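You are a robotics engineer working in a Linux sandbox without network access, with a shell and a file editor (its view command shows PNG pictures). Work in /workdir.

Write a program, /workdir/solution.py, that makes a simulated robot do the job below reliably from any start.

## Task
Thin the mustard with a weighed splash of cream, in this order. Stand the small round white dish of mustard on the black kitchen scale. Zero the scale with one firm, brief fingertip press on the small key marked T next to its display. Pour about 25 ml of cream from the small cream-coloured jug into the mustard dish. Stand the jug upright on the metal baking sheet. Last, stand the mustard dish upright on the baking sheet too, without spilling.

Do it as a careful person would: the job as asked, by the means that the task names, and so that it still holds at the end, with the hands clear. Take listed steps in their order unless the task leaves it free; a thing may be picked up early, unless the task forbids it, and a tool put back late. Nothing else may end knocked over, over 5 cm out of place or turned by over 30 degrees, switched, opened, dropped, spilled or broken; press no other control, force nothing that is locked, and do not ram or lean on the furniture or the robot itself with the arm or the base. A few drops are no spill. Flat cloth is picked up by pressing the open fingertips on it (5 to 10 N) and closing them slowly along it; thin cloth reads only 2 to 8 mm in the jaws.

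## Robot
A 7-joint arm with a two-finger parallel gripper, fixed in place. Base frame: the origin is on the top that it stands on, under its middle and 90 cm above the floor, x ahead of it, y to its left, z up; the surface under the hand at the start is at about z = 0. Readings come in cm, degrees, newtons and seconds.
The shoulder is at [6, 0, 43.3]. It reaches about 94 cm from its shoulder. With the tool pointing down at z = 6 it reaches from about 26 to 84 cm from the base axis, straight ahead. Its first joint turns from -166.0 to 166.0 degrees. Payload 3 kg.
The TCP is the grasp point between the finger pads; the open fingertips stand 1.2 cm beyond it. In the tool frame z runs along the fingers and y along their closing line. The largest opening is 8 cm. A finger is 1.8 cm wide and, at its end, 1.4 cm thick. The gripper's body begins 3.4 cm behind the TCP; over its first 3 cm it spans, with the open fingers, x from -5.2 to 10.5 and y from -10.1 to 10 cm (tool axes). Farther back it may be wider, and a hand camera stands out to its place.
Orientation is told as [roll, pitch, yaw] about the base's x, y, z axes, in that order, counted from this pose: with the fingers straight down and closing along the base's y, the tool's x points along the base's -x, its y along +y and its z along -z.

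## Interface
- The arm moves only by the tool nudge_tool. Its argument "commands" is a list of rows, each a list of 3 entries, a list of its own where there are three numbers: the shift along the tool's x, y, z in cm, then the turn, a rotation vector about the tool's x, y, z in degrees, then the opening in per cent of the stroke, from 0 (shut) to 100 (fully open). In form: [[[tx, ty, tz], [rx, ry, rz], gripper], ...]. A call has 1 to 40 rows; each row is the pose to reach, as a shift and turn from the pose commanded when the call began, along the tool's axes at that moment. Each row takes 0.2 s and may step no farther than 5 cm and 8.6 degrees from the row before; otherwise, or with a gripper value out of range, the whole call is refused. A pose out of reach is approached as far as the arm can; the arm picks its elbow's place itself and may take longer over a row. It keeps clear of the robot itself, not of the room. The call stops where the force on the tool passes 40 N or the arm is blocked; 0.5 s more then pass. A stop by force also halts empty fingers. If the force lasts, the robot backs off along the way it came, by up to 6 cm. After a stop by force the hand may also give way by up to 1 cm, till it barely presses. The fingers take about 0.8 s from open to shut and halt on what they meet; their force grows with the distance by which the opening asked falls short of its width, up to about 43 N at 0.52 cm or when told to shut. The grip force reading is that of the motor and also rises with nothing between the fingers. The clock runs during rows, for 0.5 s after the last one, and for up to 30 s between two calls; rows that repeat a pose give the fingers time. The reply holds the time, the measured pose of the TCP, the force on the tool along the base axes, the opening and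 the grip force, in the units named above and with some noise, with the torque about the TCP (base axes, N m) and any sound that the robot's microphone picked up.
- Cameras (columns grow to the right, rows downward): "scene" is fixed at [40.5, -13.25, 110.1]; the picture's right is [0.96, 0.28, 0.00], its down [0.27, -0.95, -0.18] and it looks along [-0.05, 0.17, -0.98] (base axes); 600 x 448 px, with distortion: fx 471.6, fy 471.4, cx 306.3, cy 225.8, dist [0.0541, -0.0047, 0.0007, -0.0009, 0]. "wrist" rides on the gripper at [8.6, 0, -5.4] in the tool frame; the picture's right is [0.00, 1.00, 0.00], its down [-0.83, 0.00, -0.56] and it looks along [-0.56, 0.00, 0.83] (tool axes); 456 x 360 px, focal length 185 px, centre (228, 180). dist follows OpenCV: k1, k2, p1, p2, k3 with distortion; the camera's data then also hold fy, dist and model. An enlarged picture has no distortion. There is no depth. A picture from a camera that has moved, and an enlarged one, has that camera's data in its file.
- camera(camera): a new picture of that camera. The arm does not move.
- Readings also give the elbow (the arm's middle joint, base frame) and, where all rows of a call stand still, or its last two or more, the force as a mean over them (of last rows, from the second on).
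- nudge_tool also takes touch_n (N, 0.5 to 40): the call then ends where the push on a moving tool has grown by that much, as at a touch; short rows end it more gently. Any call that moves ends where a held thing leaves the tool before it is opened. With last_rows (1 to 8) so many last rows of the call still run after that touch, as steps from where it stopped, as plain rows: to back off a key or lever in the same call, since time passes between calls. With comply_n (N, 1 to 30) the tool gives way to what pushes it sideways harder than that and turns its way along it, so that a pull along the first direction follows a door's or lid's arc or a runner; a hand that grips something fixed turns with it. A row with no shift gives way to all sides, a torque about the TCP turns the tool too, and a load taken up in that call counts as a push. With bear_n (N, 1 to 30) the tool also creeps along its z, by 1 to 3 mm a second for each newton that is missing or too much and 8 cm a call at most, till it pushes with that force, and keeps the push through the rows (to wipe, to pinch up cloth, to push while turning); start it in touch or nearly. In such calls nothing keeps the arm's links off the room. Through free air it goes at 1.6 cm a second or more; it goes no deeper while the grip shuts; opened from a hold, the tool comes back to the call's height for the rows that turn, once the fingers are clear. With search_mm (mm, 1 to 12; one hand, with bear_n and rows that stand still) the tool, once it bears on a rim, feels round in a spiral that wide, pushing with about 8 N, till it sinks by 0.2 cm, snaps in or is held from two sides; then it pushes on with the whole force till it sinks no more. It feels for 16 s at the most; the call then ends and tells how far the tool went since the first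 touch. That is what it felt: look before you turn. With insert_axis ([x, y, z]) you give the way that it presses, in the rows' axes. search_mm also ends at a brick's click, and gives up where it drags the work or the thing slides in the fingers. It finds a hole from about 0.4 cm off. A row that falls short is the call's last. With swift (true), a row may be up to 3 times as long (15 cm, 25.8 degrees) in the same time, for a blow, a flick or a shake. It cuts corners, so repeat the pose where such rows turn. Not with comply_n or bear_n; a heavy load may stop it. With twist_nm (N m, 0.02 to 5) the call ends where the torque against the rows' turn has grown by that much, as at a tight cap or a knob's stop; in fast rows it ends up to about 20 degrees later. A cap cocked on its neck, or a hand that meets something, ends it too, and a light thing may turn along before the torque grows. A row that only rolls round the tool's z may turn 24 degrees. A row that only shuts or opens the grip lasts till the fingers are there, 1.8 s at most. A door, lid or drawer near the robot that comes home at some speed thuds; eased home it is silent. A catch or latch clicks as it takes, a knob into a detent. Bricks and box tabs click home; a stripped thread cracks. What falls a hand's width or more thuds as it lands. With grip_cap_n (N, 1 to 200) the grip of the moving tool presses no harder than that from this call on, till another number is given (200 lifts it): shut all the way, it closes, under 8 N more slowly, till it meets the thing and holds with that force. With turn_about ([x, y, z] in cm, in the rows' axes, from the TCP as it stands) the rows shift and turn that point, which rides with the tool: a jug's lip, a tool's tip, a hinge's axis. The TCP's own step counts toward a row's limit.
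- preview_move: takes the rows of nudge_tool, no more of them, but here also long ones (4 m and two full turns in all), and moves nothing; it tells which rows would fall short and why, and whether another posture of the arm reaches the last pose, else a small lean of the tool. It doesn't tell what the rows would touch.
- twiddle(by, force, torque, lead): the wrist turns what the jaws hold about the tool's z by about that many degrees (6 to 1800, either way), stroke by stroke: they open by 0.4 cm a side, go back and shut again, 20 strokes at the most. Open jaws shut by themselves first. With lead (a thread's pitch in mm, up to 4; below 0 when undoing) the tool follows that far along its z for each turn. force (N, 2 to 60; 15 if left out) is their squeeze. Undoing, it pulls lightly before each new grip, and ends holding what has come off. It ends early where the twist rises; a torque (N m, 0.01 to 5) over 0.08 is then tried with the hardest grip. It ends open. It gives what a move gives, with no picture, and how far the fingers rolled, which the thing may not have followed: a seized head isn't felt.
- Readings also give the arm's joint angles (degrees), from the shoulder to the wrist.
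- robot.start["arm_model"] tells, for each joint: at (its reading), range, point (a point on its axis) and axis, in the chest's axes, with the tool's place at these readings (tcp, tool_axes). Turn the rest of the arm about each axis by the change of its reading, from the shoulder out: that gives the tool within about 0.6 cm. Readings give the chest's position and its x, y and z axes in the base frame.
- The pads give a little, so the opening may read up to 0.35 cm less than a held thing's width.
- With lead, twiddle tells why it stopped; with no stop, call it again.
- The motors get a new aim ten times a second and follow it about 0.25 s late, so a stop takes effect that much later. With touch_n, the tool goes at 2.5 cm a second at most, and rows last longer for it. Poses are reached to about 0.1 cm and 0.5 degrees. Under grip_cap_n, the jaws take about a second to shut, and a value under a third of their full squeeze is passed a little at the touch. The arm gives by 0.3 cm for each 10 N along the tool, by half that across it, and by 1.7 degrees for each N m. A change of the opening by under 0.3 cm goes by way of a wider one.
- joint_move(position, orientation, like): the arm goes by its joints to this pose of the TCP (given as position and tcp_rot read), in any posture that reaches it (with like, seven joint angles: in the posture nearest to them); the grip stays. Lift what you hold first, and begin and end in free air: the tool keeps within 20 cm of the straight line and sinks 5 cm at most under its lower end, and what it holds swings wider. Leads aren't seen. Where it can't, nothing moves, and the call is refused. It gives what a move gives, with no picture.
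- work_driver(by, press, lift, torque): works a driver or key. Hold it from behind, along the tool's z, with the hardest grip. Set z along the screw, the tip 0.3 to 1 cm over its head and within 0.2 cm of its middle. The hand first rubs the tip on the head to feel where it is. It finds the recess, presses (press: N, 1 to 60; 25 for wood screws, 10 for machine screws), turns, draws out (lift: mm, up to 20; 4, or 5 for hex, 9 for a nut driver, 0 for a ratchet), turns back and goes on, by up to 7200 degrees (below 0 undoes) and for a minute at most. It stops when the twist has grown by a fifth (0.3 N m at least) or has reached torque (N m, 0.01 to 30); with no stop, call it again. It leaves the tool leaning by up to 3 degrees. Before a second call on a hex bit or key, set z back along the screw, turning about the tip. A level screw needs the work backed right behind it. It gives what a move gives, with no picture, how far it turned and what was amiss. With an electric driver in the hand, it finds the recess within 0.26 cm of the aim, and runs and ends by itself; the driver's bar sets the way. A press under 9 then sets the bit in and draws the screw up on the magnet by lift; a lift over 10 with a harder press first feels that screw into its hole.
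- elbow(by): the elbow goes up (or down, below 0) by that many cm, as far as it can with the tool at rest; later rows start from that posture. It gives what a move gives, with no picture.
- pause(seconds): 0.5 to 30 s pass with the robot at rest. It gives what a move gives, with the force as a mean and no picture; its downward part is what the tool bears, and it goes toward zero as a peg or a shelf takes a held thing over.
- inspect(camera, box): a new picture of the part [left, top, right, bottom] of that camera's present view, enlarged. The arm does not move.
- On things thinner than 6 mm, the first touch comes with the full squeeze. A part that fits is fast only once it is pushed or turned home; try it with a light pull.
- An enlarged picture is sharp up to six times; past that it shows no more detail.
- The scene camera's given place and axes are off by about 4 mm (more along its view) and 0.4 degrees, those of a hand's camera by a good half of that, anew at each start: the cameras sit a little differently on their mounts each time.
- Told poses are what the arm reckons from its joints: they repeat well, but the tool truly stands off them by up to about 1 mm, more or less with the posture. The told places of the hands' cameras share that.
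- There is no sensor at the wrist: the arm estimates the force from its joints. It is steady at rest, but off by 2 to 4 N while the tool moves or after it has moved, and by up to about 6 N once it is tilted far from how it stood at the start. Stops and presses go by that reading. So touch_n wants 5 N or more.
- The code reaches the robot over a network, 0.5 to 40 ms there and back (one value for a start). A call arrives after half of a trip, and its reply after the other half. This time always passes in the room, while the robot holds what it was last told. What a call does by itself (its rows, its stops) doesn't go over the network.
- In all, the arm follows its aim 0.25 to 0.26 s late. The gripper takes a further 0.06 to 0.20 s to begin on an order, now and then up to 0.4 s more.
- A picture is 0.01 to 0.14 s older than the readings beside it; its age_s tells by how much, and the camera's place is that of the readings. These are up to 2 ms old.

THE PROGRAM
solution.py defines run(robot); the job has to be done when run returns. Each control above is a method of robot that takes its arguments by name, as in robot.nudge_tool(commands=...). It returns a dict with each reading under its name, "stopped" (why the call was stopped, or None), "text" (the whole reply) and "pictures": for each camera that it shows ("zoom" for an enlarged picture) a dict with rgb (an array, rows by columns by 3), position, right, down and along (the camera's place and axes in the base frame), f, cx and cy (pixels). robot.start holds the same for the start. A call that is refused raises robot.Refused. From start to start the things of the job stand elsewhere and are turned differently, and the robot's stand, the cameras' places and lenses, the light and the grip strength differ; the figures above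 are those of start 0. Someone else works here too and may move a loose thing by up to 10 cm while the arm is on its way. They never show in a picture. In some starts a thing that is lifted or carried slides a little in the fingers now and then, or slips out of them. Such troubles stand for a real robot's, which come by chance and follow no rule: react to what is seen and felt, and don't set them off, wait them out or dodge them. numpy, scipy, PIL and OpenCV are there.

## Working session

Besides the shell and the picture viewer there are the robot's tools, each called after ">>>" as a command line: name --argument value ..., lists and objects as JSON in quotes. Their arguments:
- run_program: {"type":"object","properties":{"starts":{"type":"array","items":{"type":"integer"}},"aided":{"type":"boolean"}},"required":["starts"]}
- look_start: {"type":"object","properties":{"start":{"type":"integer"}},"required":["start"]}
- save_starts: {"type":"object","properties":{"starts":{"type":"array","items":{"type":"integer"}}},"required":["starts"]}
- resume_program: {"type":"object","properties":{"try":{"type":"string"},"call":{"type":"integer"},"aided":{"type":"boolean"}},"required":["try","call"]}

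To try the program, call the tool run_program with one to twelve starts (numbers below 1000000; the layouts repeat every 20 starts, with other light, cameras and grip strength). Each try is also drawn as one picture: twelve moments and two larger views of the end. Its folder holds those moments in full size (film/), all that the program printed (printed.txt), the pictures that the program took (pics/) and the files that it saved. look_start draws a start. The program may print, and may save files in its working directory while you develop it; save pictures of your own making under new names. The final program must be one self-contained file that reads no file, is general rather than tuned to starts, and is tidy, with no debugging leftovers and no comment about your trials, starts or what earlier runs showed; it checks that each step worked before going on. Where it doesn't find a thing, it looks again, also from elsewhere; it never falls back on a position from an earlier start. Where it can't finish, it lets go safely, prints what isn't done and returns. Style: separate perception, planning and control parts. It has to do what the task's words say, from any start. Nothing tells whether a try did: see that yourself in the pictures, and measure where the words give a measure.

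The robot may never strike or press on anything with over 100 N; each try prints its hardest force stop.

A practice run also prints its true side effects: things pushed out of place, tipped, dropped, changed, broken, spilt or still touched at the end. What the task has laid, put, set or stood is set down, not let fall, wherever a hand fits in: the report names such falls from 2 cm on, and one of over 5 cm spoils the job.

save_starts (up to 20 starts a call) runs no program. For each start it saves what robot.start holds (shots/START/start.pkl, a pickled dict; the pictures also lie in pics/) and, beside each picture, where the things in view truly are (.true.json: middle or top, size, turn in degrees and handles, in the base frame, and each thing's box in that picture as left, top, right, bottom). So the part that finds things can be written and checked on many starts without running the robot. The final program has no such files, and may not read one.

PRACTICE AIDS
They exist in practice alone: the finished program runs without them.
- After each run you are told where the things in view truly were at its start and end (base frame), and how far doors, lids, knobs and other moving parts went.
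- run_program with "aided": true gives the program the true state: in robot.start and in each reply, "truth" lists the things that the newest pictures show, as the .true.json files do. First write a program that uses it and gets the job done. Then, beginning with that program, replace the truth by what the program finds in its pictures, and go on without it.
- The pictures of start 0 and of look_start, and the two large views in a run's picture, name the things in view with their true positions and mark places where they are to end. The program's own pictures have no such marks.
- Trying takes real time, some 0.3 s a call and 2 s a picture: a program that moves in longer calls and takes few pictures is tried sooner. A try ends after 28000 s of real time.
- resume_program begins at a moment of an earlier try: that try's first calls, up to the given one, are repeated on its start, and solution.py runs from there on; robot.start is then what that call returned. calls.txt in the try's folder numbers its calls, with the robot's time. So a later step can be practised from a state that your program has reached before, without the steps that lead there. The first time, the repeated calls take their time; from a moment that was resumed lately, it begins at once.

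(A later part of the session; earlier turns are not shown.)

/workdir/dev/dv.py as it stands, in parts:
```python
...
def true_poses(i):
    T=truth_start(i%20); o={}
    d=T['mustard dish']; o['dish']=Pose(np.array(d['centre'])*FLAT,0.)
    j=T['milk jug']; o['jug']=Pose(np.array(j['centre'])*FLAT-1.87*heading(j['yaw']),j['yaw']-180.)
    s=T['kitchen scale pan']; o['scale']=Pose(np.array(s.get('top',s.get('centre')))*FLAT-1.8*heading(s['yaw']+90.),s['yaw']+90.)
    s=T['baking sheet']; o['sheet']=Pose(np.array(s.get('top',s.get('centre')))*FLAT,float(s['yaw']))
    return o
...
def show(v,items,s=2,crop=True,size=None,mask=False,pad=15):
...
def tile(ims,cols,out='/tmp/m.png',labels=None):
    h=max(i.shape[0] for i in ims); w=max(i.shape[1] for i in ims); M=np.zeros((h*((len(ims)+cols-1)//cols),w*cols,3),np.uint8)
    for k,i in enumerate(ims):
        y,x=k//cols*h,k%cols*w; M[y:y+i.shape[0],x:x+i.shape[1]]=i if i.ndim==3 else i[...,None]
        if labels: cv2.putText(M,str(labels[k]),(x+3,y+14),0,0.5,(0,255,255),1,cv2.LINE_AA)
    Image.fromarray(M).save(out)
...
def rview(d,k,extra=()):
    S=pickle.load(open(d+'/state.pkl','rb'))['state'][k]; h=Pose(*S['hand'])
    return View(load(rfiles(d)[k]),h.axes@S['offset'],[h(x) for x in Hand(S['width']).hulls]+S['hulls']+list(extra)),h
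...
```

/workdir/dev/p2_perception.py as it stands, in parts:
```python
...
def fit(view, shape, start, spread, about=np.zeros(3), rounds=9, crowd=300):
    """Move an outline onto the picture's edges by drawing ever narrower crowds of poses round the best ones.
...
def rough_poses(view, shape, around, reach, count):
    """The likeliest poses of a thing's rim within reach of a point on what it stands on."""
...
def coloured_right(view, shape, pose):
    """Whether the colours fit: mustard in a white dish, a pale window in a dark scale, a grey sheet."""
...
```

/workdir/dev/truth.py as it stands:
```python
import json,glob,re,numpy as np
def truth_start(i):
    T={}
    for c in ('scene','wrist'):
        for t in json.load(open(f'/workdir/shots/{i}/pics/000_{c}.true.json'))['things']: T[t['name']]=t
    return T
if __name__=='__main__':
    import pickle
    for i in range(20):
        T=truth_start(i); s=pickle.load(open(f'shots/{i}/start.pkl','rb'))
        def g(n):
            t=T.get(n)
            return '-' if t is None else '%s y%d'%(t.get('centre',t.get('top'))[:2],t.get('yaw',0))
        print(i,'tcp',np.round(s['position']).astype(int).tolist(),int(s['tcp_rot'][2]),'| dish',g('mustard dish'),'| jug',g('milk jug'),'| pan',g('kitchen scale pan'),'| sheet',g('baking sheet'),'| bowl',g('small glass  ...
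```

```bash
cd /workdir; cat > dev/lg <<'E'
#!/bin/bash
# lg RUN FROM [N]
cut -c1-165 /workdir/runs/$1/log.txt | grep -v -e camera_offset -e '^   pic' -e plan_route -e 'locate' -e held_pose | sed -n "/$2/,\$p" | head -${3:-60}
E
chmod +x dev/lg; dev/lg 010_start50 '>> pour_cream' 66
```

```text
>> pour_cream
>> pick jug
>> observe jug
  75.3 P([15.4, 33.0, 28.6] y74 p34) w8.00 q [24, -2, 50, 141, 1, 74, -1] F [0, 1, 0]  
  77.6 P([15.4, 33.0, 28.6] y74 p34) w8.00 q [46, -1, 28, 141, 1, 73, 0] F [0, 0, 1]  
      plan_grasp Scene jug -> [H([4.76, 0.0, -8.85] sw8.0 L0.00) P([14.3, 29.3, 0.0] y-43 p0)]
  86.2 P([9.9, 33.3, 13.5] y-43 p-8) w4.01 q [136, 19, -40, 161, 32, 12, 108] F [0, -1, 0]  
>> confirm jug P([14.3, 29.3, 0.0] y-43 p0)
      confirm jug P([14.3, 29.3, 0.0] y-43 p0) -> M(P([14.3, 29.3, 0.0] y-43 p0) s0.72 sh0.95)
  87.4 P([10.0, 33.3, 13.5] y-43 p-8) w4.01 q [136, 19, -40, 161, 32, 12, 108] F [0, 0, 0]  
  90.4 P([9.9, 33.3, 8.0] y-43 p-8) w4.01 q [118, 30, -18, 155, 50, 5, 94] F [2, 0, -1]  
  91.6 P([9.9, 33.3, 8.0] y-43 p-8) w1.25 q [119, 30, -19, 155, 49, 6, 95] F [2, 0, -1]  
>> carry P([42.7, 11.7, 1.8] y58 p0) 1.00
  94.1 P([10.0, 33.2, 12.5] y-43 p-8) w0.00 q [133, 21, -36, 160, 39, 11, 103] F [1, -2, -1] stopped in row 7: the held thing left the tool; the commanded pose is  
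!! TROUBLE carry stopped in row 7: the held thing left the tool; the commanded pose is now the measured one
>> free_hand
  95.0 P([10.0, 33.2, 13.5] y-43 p-8) w0.00 q [138, 19, -41, 161, 35, 13, 105] F [2, -2, -1]  
>> survey
  99.9 P([36.4, 21.3, 43.2] y35 p28) w8.00 q [117, -47, -68, 128, -28, 101, 34] F [0, 1, -1]  
 103.0 P([36.4, 21.3, 43.1] y35 p28) w8.00 q [34, -13, 1, 130, 0, 90, 0] F [-1, 0, -1]  
 111.2 P([39.6, -15.7, 43.1] y-25 p28) w8.00 q [3, -14, -27, 130, -4, 91, 5] F [-1, 0, -1]  
>> pour_cream
>> pick jug
>> observe jug
 121.2 P([14.0, 33.2, 28.6] y76 p33) w8.00 q [51, -2, 26, 142, 1, 72, 0] F [0, 1, -1]  
      plan_grasp Scene jug -> [H([4.76, 0.0, -8.85] sw8.0 L0.00) P([13.4, 30.1, 0.0] y-44 p0)]
 130.2 P([9.0, 34.2, 13.6] y-44 p-8) w4.01 q [136, 19, -39, 159, 30, 14, 111] F [1, -2, -1]  
>> confirm jug P([13.4, 30.1, 0.0] y-44 p0)
      confirm jug P([13.4, 30.1, 0.0] y-44 p0) -> M(P([13.5, 30.1, 0.0] y-43 p0) s0.75 sh0.94)
 131.4 P([9.1, 34.2, 13.5] y-43 p-8) w4.01 q [136, 19, -39, 160, 30, 13, 111] F [1, -2, -1]  
 134.4 P([9.1, 34.2, 8.1] y-43 p-8) w4.01 q [122, 30, -21, 153, 49, 8, 97] F [0, 0, 0]  
 135.6 P([9.1, 34.2, 8.1] y-43 p-8) w1.25 q [122, 30, -21, 153, 49, 8, 97] F [-1, 1, 0]  
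>> carry P([42.7, 11.7, 1.8] y58 p0) 1.00
 137.6 P([9.2, 34.1, 12.5] y-43 p-8) w1.25 q [135, 22, -36, 158, 38, 13, 105] F [0, 0, -4]  
 140.7 P([20.3, 33.5, 12.6] y-11 p-8) w1.25 q [106, 21, -26, 159, 26, 2, 65] F [0, -1, -4]  
 143.8 P([32.2, 29.6, 12.4] y21 p-8) w1.25 q [62, 21, -10, 158, 4, -5, 27] F [0, -2, -4]  
   HOLD H([1.08, 0.0, -9.66] sw29.1 L1.62)
!! TROUBLE carry the jug has slid in the fingers
>> free_hand
      plan_place Scene H([1.08, 0.0, -9.66] sw29.1 L1.62) P([34.4, 30.5, 3.0] y21 p21) array(60, 3) -> P([36.0, 32.0, 0.0] y-9 p0)
>> carry P([36.0, 32.0, 0.0] y-9 p0)
 149.7 P([29.2, 28.5, 10.5] y21 p-29) w1.25 q [139, 58, -51, 148, 141, 20, -58] F [1, -2, -3]  
 152.6 P([30.4, 32.8, 10.6] y-8 p-29) w1.25 q [104, 45, -26, 130, 130, -15, -37] F [0, -2, -4]  
   HOLD H([0.67, 0.06, -9.69] sw30.9 L1.77)
>> set_down P([36.0, 32.0, 0.0] y-9 p0)
 154.3 P([30.5, 32.8, 9.2] y-8 p-31) w1.25 q [106, 49, -27, 128, 130, -14, -34] F [0, -3, -3]  
 157.1 P([30.5, 32.7, 8.0] y-9 p-31) w1.25 q [107, 52, -26, 127, 130, -13, -33] F [1, -2, -2] stopped in row 8: the force on the tool changed by as much as was aske 
>> release
 158.8 P([30.5, 32.7, 8.0] y-9 p-31) w3.95 q [107, 52, -26, 128, 130, -13, -33] F [1, -2, 0]  
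 160.3 P([30.5, 32.7, 13.5] y-9 p-31) w3.95 q [104, 41, -25, 132, 127, -19, -36] F [0, -2, 0]  
>> survey
 162.5 P([33.3, 28.6, 26.1] y8 p-10) w7.94 q [44, 13, 10, 129, 163, -32, -121] F [0, -2, 0]  
!! TROUBLE survey the arm fell short of its aim
>> free_hand
>> survey
 163.2 P([33.2, 28.5, 26.2] y8 p-9) w7.94 q [43, 13, 10, 129, 164, -33, -123] F [1, -1, 0]  
!! TROUBLE survey the arm fell short of its aim
>> free_hand
>> survey
 164.0 P([33.2, 28.4, 26.1] y8 p-9) w7.94 q [42, 13, 10, 129, 165, -33, -123] F [0, -1, -1]  
!! TROUBLE survey the arm fell short of its aim
>> free_hand
>> survey
 164.7 P([33.3, 28.3, 26.2] y8 p-9) w7.94 q [42, 13, 10, 129, 165, -33, -124] F [1, -1, 0]  
!! TROUBLE survey the arm fell short of its aim
>> free_hand
```

```bash
cd /workdir && for i in 40 44 46; do echo == $i; grep -B6 'TROUBLE' runs/010_start$i/log.txt | cut -c1-150 | grep -v camera_off; done; for i in 42 54; do echo == $i; grep -B4 'TROUBLE' runs/010_start$i/log.txt | cut -c1-150; done; echo == 57;  grep -B7 'TROUBLE' runs/010_start57/log.txt | cut -c1-150 | grep -v plan_
```

```text
== 40
>> observe baking sheet jug
 183.2 P([47.8, -9.3, 29.4] y-13 p25) w7.94 q [-39, 6, 27, 131, -3, 69, 2] F [1, 2, -1]  
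   pic 58
      locate view scale [53.01, 16.96, 0.0] 14.00 -> M(P([53.0, 16.8, 0.0] y-0 p0) s0.71 sh1.00)
      locate view baking sheet [48.34, -9.44, 0.0] 14.00 -> None
!! TROUBLE observe the baking sheet is not where it was
== 44
>> observe baking sheet mustard dish
 242.6 P([48.4, -10.4, 29.3] y-14 p26) w7.99 q [-28, 7, 14, 129, -2, 70, 1] F [1, -2, 1]  
   pic 69
      locate view scale [52.93, 16.83, 0.0] 14.00 -> M(P([52.9, 16.6, 0.0] y-1 p0) s0.69 sh1.00)
      locate view baking sheet [49.01, -10.41, 0.0] 14.00 -> None
!! TROUBLE observe the baking sheet is not where it was
== 46
>> observe baking sheet jug
 178.6 P([27.3, -40.3, 29.4] y-62 p25) w7.95 q [-70, 10, 8, 125, -2, 70, 1] F [0, 0, 0]  
   pic 54
      locate view scale [49.39, -25.43, 0.0] 14.00 -> M(P([49.3, -25.4, 0.0] y315 p0) s0.74 sh1.00)
      locate view baking sheet [27.49, -40.83, 0.0] 14.00 -> None
!! TROUBLE observe the baking sheet is not where it was
== 42
   pic 7
      held_pose view mustard dish P([56.7, 11.7, 4.4] y40 p0) [59.29, 8.62, 7.27] -> M(P([56.7, 11.5, 4.5] y40 p1) s0.87 sh0.79)
   pic 8
      still_there view scale P([53.0, 11.7, 0.0] y0 p0) -> False
!! TROUBLE stand_on the scale is not where it was
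== 54
   pic 59
      held_pose view mustard dish P([49.8, 8.2, 4.4] y50 p0) [46.73, 10.8, 7.26] -> M(P([49.6, 8.2, 4.4] y49 p0) s0.80 sh0.76)
   pic 60
      still_there view baking sheet P([55.5, 13.9, 0.0] y45 p0) -> False
!! TROUBLE stand_on the baking sheet is not where it was
== 57
 214.7 P([53.7, -28.2, 4.7] y-30 p-0) w2.45 q [-36, 45, 4, 119, -10, 16, 7] F [0, 0, 2]  
 215.8 P([53.7, -28.2, 4.7] y-30 p-0) w0.53 q [-36, 45, 4, 119, -10, 16, 7] F [0, 0, 3]  
>> stand_on baking sheet
>> carry P([25.9, -32.5, 0.4] y-60 p0) inf
 217.4 P([53.7, -28.3, 7.3] y-30 p0) w0.00 q [-36, 41, 4, 121, -10, 19, 6] F [0, 1, 1]  
!! TROUBLE carry the mustard dish slipped out of the fingers
--
 250.1 P([56.9, -21.4, 4.7] y-20 p-0) w2.39 q [-8, 46, -11, 119, 27, 18, -22] F [0, 1, 2]  
 251.2 P([56.9, -21.4, 4.7] y-20 p-0) w0.56 q [-8, 46, -11, 119, 27, 18, -22] F [0, 1, 2]  
>> stand_on baking sheet
>> carry P([23.8, -34.6, 0.4] y-35 p0) inf
 252.8 P([56.9, -21.4, 7.3] y-20 p0) w0.00 q [-6, 42, -14, 120, 28, 21, -23] F [0, 1, 1]  
!! TROUBLE carry the mustard dish slipped out of the fingers
```

```bash
cd /workdir && python3 - <<'E'
exec(open('/workdir/dev/dv.py').read())
ims=[];labs=[]
for i,k,sh in ((40,58,SHEET),(44,69,SHEET),(46,54,SHEET),(42,8,SCALE),(54,60,SHEET)):
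    d='runs/010_start%d'%i; v,h=rview(d,k); P=true_poses(i)['sheet' if sh is SHEET else 'scale']
    m=fit(v,sh,P,(.3,.3,0,1,0),rounds=6,crowd=120); print(i,'true',np.round(m.pose.p-P.p,1),'%.2f %.2f'%(m.score,m.share),coloured_right(v,sh,m.pose)); it=[(sh,m.pose)]
    for r in rough_poses(v,sh,P.p,12,2):
        m=fit(v,sh,r,(.3,.3,0,sh.yaw_doubt,0),rounds=6,crowd=120); print('    ',np.round(m.pose.p-P.p,1),round(m.pose.yaw-P.yaw),'%.2f %.2f'%(m.score,m.share))
    ims.append(show(v,it,crop=False,mask=True,s=1.4)); labs.append(i)
tile(ims,3,labels=labs)
E
for d in runs/010_start*; do python3 - $d <<'E'
import sys,re,numpy as np
d=sys.argv[1]; L=open(d+'/log.txt').read(); q=np.array([eval(x) for x in re.findall(r' q (\[[^\]]*\])',L)])
print(d[-7:],'q1',q[:,0].min(),q[:,0].max(),'q3',q[:,2].min(),q[:,2].max(),'q5',q[:,4].min(),q[:,4].max(),'q6',q[:,5].min(),'q7',q[:,6].min(),q[:,6].max(),'holds',re.findall(r'HOLD H\(.*sw(\S+) L(\S+)\)',L))
E
done
```

```text
40 true [-0.1  0.1  0. ] 0.77 0.97 True
     [0.7 0.1 0. ] 0 0.79 0.97
     [0.7 2.2 0. ] 0 0.51 0.94
44 true [-0.4  0.   0. ] 0.79 0.96 True
     [-0.4 -0.   0. ] 0 0.78 0.96
     [-0.4  2.2  0. ] 0 0.52 0.94
46 true [-0.2  0.1  0. ] 0.78 0.96 True
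     [-0.6 -0.4  0. ] 179 0.46 0.97
     [-6.7  5.9  0. ] 183 0.32 1.00
42 true [-0.2 -0.2  0. ] 0.83 0.24 False
     [ 3.5 -4.6  0. ] 180 0.58 0.47
     [ 7.3 -4.7  0. ] 180 0.36 0.66
54 true [-0.2 -0.1  0. ] 0.70 0.50 True
     [-0.4 -0.3  0. ] 0 0.73 0.48
     [2.7 3.  0. ] 1 0.27 0.61
start40 q1 -46 73 q3 -26 46 q5 -45 11 q6 -18 q7 -46 118 holds [('4.0', '0.78'), ('1.4', '0.14'), ('-2.0', '0.35')]
start42 q1 -50 74 q3 -17 39 q5 -36 2 q6 -16 q7 -66 18 holds [('1.6', '0.60'), ('1.0', '0.18')]
start43 q1 -26 66 q3 -53 52 q5 -34 87 q6 -5 q7 -155 61 holds []
start44 q1 -28 82 q3 -56 40 q5 -33 104 q6 -10 q7 -199 24 holds [('5.9', '0.66'), ('11.5', '0.97'), ('7.3', '0.20'), ('5.3', '0.77'), ('5.8', '0.27')]
start46 q1 -85 35 q3 -37 52 q5 -34 53 q6 -23 q7 -67 80 holds [('4.2', '0.28')]
start47 q1 -120 40 q3 -27 44 q5 -50 38 q6 -6 q7 -61 88 holds []
start49 q1 -39 51 q3 -13 34 q5 -45 3 q6 -5 q7 -61 24 holds []
start50 q1 -26 139 q3 -68 50 q5 -28 165 q6 -33 q7 -126 111 holds [('29.1', '1.62'), ('30.9', '1.77')]
start52 q1 -58 118 q3 -44 36 q5 -45 14 q6 -11 q7 -53 116 holds []
start53 q1 -63 33 q3 -43 39 q5 -14 54 q6 -10 q7 -101 12 holds [('5.3', '0.59')]
start54 q1 -26 97 q3 -52 47 q5 -53 11 q6 -8 q7 -63 104 holds []
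start57 q1 -97 35 q3 -47 56 q5 -52 66 q6 -8 q7 -179 72 holds [('9.5', '0.21')]
```

View /tmp/m.png

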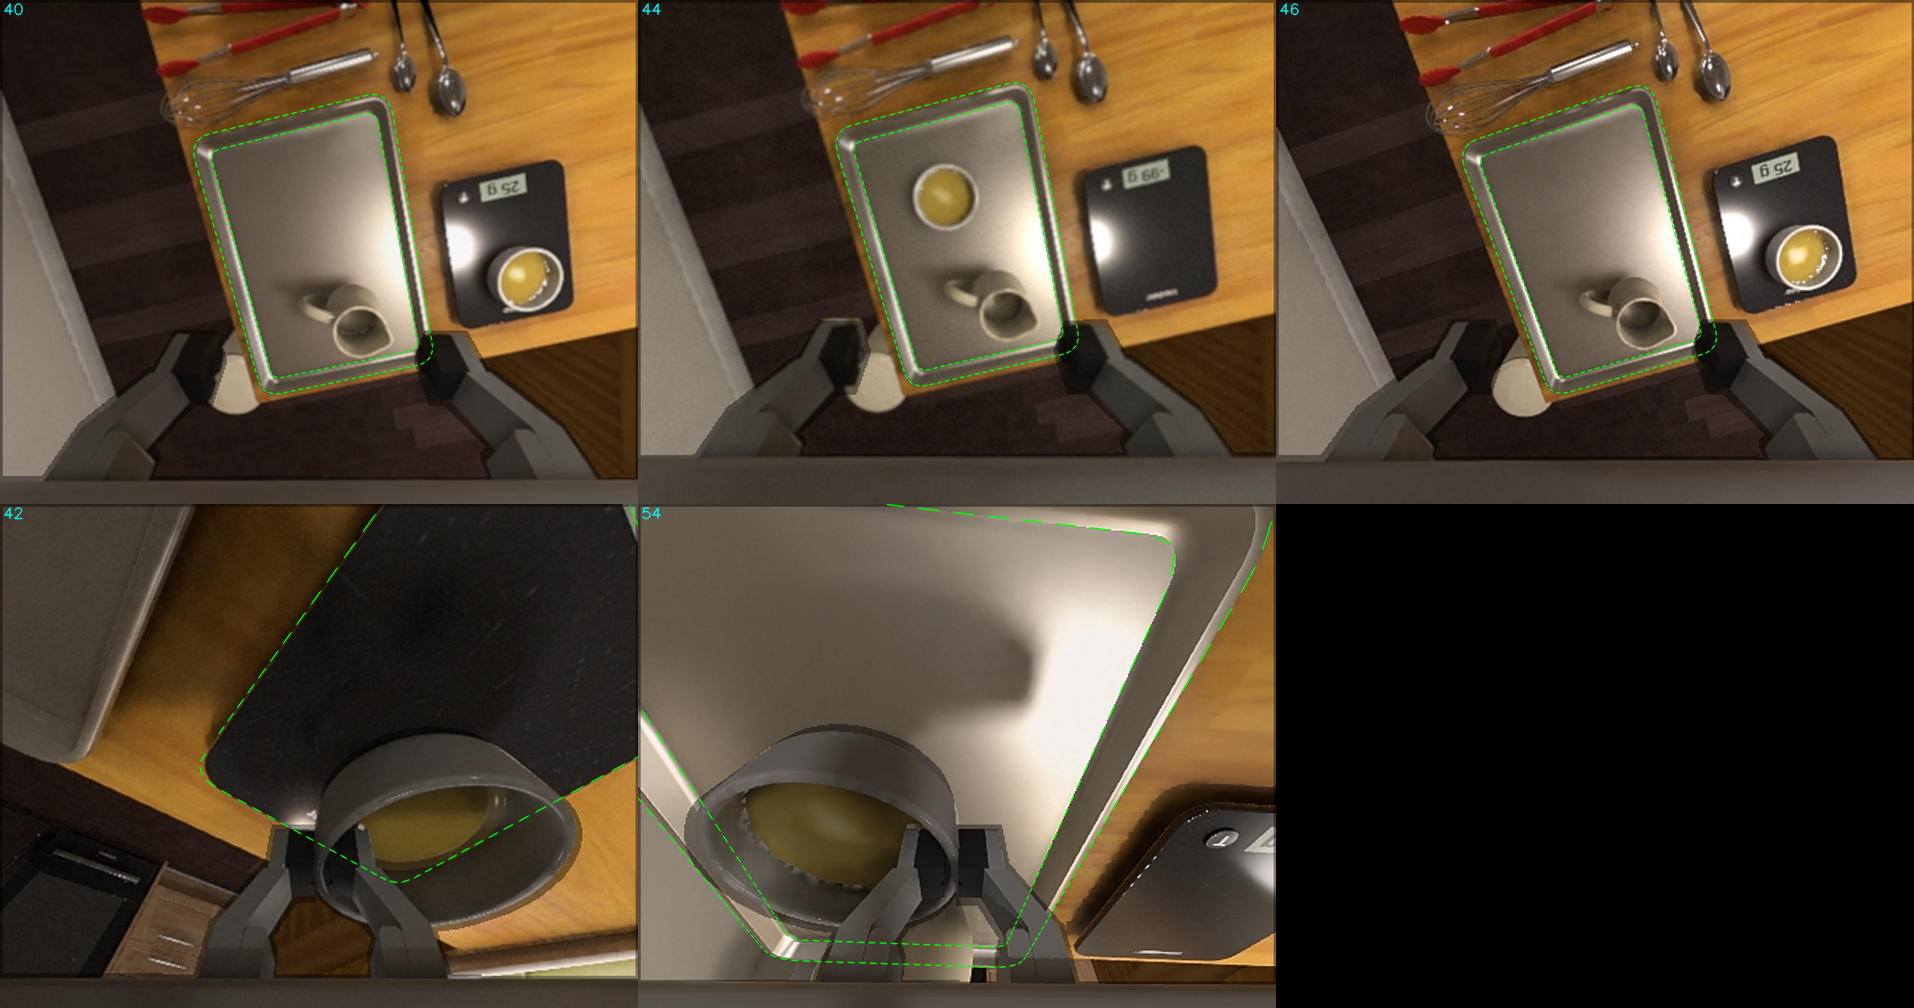

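```bash
cd /workdir; ls; ls dev runs; wc -l dev/p*.py; cat dev/p0_head.py dev/p1_shapes.py
```

```text
dev
pics
runs
shots
solution.py
start0
dev:
aided1.py
build.sh
cal0.npy
debug.py
digits.py
dv.py
ed.py
ev.py
kin.py
labels.pkl
lg
lib0.py
mont.py
off.pkl
p0_head.py
p1_shapes.py
p2_perception.py
p3_planning.py
p4_control.py
rects.pkl
shapefit.py
t_close.py
t_hand.py
truth.py
vis.py

runs:
002_start0
003_start0
004_start16
005_start16
006_start16
007_start1
007_start3
007_start5
007_start7
008_start0
008_start10
008_start11
008_start12
008_start13
008_start14
008_start15
008_start2
008_start4
008_start6
008_start8
008_start9
009_start26
009_start36
010_start40
010_start42
010_start43
010_start44
010_start46
010_start47
010_start49
010_start50
010_start52
010_start53
010_start54
010_start57
   66 dev/p0_head.py
  185 dev/p1_shapes.py
  269 dev/p2_perception.py
  252 dev/p3_planning.py
  410 dev/p4_control.py
 1182 total
"""Thin the mustard with a weighed splash of cream.

The file has four parts: the shapes of the things, perception (pictures in, poses and weights out),
planning (grasps, places and routes) and control (the arm, and the job's steps with their checks).
Lengths are in cm, angles in degrees and places in the base frame, unless a name says otherwise.
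"""
from contextlib import suppress
from dataclasses import dataclass
from functools import cached_property
from itertools import product

import cv2
import numpy as np
from scipy.spatial.transform import Rotation

UP = np.array([0.0, 0.0, 1.0])
FLAT = np.array([1.0, 1.0, 0.0])


def heading(angle):
    """The level unit vector(s) at this angle from the base's x axis."""
    a = np.radians(angle)
    return np.stack([np.cos(a), np.sin(a), np.zeros_like(a)], -1)


def bearing(vector):
    return np.degrees(np.arctan2(vector[..., 1], vector[..., 0]))


def span(vector):
    """The level length of the vector(s)."""
    return np.hypot(vector[..., 0], vector[..., 1])


def wrap(angle):
    return (angle + 180.0) % 360.0 - 180.0


def turned(yaw, pitch=0.0):
    """Rotation(s) that dip the x axis by pitch and then swing it round the vertical by yaw."""
    yaw, pitch = np.broadcast_arrays(np.radians(yaw), np.radians(pitch))
    cy, sy, cp, sp = np.cos(yaw), np.sin(yaw), np.cos(pitch), np.sin(pitch)
    rows = [[cy * cp, -sy, cy * sp], [sy * cp, cy, sy * sp], [-sp, np.zeros_like(sp), cp]]
    return np.stack([np.stack(row, -1) for row in rows], -2)


@dataclass(frozen=True, eq=False)
class Pose:
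    """A frame: its origin p, its yaw and its pitch. Calling it carries its own points over into the outer frame."""
    p: np.ndarray
    yaw: float = 0.0
    pitch: float = 0.0

    @cached_property
    def axes(self):
        return turned(self.yaw, self.pitch)

    def __call__(self, points):
        return np.asarray(points) @ self.axes.T + self.p

    def own(self, points):
        """Points of the outer frame, told in this one."""
        return (np.asarray(points) - self.p) @ self.axes

    def shifted(self, by):
        return Pose(self.p + by, self.yaw, self.pitch)


# ---------------------------------------------------------------------------------------------------------------------
# Shapes. Each thing's frame has its origin in the middle of its foot, with z up.
# An outline is an array of short strokes, each a pair of points.
# ---------------------------------------------------------------------------------------------------------------------

ROUND = np.linspace(0.0, 360.0, 49)


def ring(radius, z):
    """A closed level curve; radius is one number, or one for each angle of ROUND."""
    return heading(ROUND) * np.reshape(radius, (-1, 1)) + z * UP


def dense(corners, step):
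    """The line through these corners, as points about one step apart."""
    corners = np.asarray(corners, float)
    run = np.r_[0.0, np.cumsum(np.linalg.norm(np.diff(corners, axis=0), axis=1))]
    at = np.linspace(0.0, run[-1], int(run[-1] / step) + 2)
    return np.stack([np.interp(at, run, column) for column in corners.T], -1)


def oblong(length, width, corner, z, step):
    """A closed level oblong with round corners, running anticlockwise."""
    middles = np.array([(1, 1, 0), (-1, 1, 0), (-1, -1, 0), (1, -1, 0)]) * [length / 2 - corner, width / 2 - corner, 0]
    arcs = [middle + heading(np.linspace(0.0, 90.0, 7) + 90.0 * k) * corner for k, middle in enumerate(middles)]
    return dense(np.vstack(arcs + [arcs[0][:1]]), step) + z * UP


def box(xs, ys, zs):
    return np.array(list(product(xs, ys, zs)), float)


def strokes(*curves):
    return np.vstack([np.stack([curve[:-1], curve[1:]], 1) for curve in curves])


def tube(line, axis, across, along):
    """The surface round a flat curve; axis is the normal of its plane, across and along are the two half widths."""
    sideways = np.cross(np.gradient(line, axis=0), axis)
    sideways /= np.linalg.norm(sideways, axis=1, keepdims=True)
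    cosine, sine, _ = heading(np.arange(-15.0, 390.0, 30.0)).T[..., None]
    return line[:, None] + across * cosine * sideways[:, None] + along * sine * axis


def contour(surface, eye):
    """The strokes along which a surface (a grid of points) turns away from an eye."""
    normals = np.cross(np.gradient(surface, axis=0), np.gradient(surface, axis=1))
    facing = (normals * (eye - surface)).sum(-1) / np.linalg.norm(normals, axis=-1)
    grid = np.dstack([surface, facing])
    a, b, c, d = (part.reshape(-1, 4) for part in (grid[:-1, :-1], grid[1:, :-1], grid[1:, 1:], grid[:-1, 1:]))
    starts = np.stack([a, b, c, d], 1)
    ends = np.roll(starts, 1, axis=1)
    crossed = (starts[..., 3] > 0) != (ends[..., 3] > 0)
    crossed &= crossed.sum(1, keepdims=True) == 2
    start, end = starts[crossed], ends[crossed]
    return (start + (end - start) * start[:, 3:] / (start[:, 3:] - end[:, 3:]))[:, :3].reshape(-1, 2, 3)


class Vessel:
    """A hollow round body: pairs of height and outer radius, a rounded rim, and perhaps a spout along x."""
    yaws, least_score = [0.0], 0.48

    def __init__(self, profile, wall, spout=0.0):
        self.zs, self.radii = dense(profile, 0.3).T
        flare = spout * np.exp(-(wrap(ROUND) / 19.5) ** 2)
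        top, radius = profile[-1]
        self.body = np.array([ring(r + flare * np.clip(1 - (top - z) / 2.2, 0, 1) ** 1.5, z)
                              for z, r in zip(self.zs, self.radii)])
        self.bead = tube(ring(radius - wall / 2 + flare, top), UP, wall / 2, wall / 2)
        self.rim = strokes(ring(radius, top), ring(radius - wall, top))
        self.parts = [self.body]

    def outline(self, eye):
        pairs = np.vstack([contour(part, eye) for part in self.parts])
        middles = pairs.mean(1)
        toward = (eye - middles) / np.linalg.norm(eye - middles, axis=1, keepdims=True)
        rays = middles[:, None] + toward[:, None] * np.arange(0.4, 11.0, 0.4)[:, None]
        hidden = span(rays) < np.interp(rays[..., 2], self.zs, self.radii, left=0.0, right=0.0) - 0.06
        bead = contour(self.bead, eye)
        return np.vstack([bead[bead[..., 2].mean(1) > self.zs[-1] - 0.05], pairs[~hidden.any(1)]])


class Dish(Vessel):
    name, height, radius = "mustard dish", 3.1, 4.2
    turns, yaw_doubt = [0.0], 0.0

    def __init__(self):
        super().__init__([(0.0, 2.6), (0.02, 3.5), (0.3, 3.9), (0.9, 4.17), (2.92, 4.19)], 0.32)
        self.hulls = [np.vstack([ring(4.2, 3.1), ring(3.9, 0.0)])]
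        self.underside = ring(4.2, 0.0)[::4]


class Jug(Vessel):
    """Its x axis runs from the handle to the spout."""
    name, height, radius = "jug", 10.0, 3.85
    turns, yaw_doubt = np.arange(0.0, 360.0, 5.0), 5.0
    lip = np.array([3.8, 0.0, 9.9])

    def __init__(self):
        super().__init__([(0.0, 2.0), (0.02, 2.78), (1.0, 3.14), (2.2, 3.51), (3.3, 3.75), (4.5, 3.69), (6.0, 3.37),
                          (7.3, 3.06), (8.5, 3.02), (9.87, 3.11)], 0.28, 0.8)
        bow = [(3.2, 8.47), (4.5, 8.82), (5.3, 8.7), (6.33, 8.28), (6.97, 7.33), (7.2, 6.3), (6.9, 5.35), (6.17, 4.32),
               (5.4, 3.47), (3.77, 2.6)]
        self.parts.append(tube(dense([(-r, 0.0, z) for r, z in bow], 0.5), heading(90.0), 0.47, 0.65))
        self.hulls = [np.vstack([ring(3.85, 10.0), ring(3.85, 0.0)]), box((-7.8, -3.0), (-0.7, 0.7), (2.3, 9.2))]
        self.underside = np.vstack([ring(3.85, 0.0)[::4], [(-5.5, 0.0, 2.5), (-7.7, 0.0, 4.5)]])


class Display:
    """The scale's window, in the scale's frame."""
    middle, size = np.array([-8.6, 0.0, 1.8]), (2.44, 6.04)

    def __init__(self):
        self.edges = strokes(oblong(*self.size, 0.01, 0.0, 0.35) + self.middle)

    def outline(self, eye):
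        return self.edges


class Scale:
    """Its x axis runs from the display to the far end. Its floor is the weighing pan."""
    name, height, least_score = "scale", 1.8, 0.58
    yaws, turns, yaw_doubt = np.arange(0.0, 360.0, 4.0), [0.0], 1.5
    floor, floor_size = np.array([1.8, 0.0, 1.8]), np.array([14.0, 14.6])
    key = np.array([-8.6, -5.5, 2.1])
    display = Display()

    def __init__(self):
        self.top = strokes(oblong(22.0, 16.7, 1.2, 1.8, 1.0))
        self.rim = np.vstack([self.top, self.display.edges])
        self.hulls = [box((-11.0, 11.0), (-8.35, 8.35), (0.0, 1.8))]

    def outline(self, eye):
        facing = np.cross(self.top[:, 1] - self.top[:, 0], eye - self.top[:, 0])[:, 2] < 0
        return np.vstack([self.top - 1.5 * UP * facing[:, None, None], self.display.edges])


class Sheet:
    """Its x axis runs along its length."""
    name, height, least_score = "baking sheet", 1.8, 0.56
    yaws, turns, yaw_doubt = np.arange(0.0, 180.0, 2.0), [0.0], 1.0
    floor, floor_size = np.array([0.0, 0.0, 0.4]), np.array([35.5, 23.5])

    def __init__(self):
        self.rim = strokes(oblong(39.0, 27.0, 2.5, 1.7, 1.2))
        walls = [box((18.0, 19.5), (-13.5, 13.5), (0.0, 1.8)), box((-19.5, 19.5), (12.0, 13.5), (0.0, 1.8))]
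        self.hulls = [box((-19.5, 19.5), (-13.5, 13.5), (0.0, 0.4))] + walls + [wall * [-1, -1, 1] for wall in walls]

    def outline(self, eye):
        return np.vstack([self.rim, strokes(oblong(*self.floor_size, 1.0, self.floor[2], 1.2))])


class Hand:
    """The gripper at some opening. Its origin is the TCP; x points away from the camera and z up the fingers."""
    camera, camera_lean = np.array([-8.57, 0.0, 5.47]), 34.2
    tip = 1.2
    underside = np.vstack([box((-1.0, 1.0), (-2.7, 0.0, 2.7), (-1.8,)),
                           box(np.linspace(-10.5, 5.2, 7), np.linspace(-10.1, 10.1, 9), (2.4,))])

    def __init__(self, opening):
        pad = box((-0.88, 0.88), (0.05, 1.46), (-1.0, 0.66))
        shank = np.vstack([box((-1.05, 1.05), (0.76, 1.48), (0.6,)), box((-1.05, 1.05), (1.74, 2.53), (2.2,))])
        root = box((-1.05, 1.05), (1.2, 2.54), (2.2, 3.6))
        lines = [[(-0.88, 0.08, -0.98), (-0.88, 1.45, -0.98), (-0.88, 1.45, 0.48)],
                 [(-0.88, 0.94, -0.98), (-0.88, 0.94, 0.48)],
                 [(-1.05, 1.48, 0.66), (-1.05, 2.53, 2.21), (-1.05, 2.53, 3.1)],
                 [(-1.05, 0.79, 0.77), (-1.05, 1.76, 2.23)],
                 [(0.88, 0.1, 0.52), (0.88, 0.78, 0.52), (1.05, 1.62, 1.92)]]

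        def both(parts):
            return [(part + [0.0, opening / 2, 0.0]) * [1, side, 1] for part in parts for side in (1, -1)]

        self.hulls = both([pad, shank, root]) + [box((-2.0, 3.0), (-10.0, 10.0), (3.58, 6.0))]
        palm = dense([(-2.0, -2.0, 3.58), (-2.0, 2.0, 3.58)], 0.12)
        self.edges = strokes(palm, *both([dense(line, 0.12) for line in lines]))

    def outline(self, eye):
        return self.edges


THINGS = SCALE, SHEET, DISH, JUG = Scale(), Sheet(), Dish(), Jug()
PLATFORM = box((-19.5, 15.3), (-12.5, 22.2), (0.0, 10.0))
SHOULDER = np.array([6.0, 0.0, 0.0])
```

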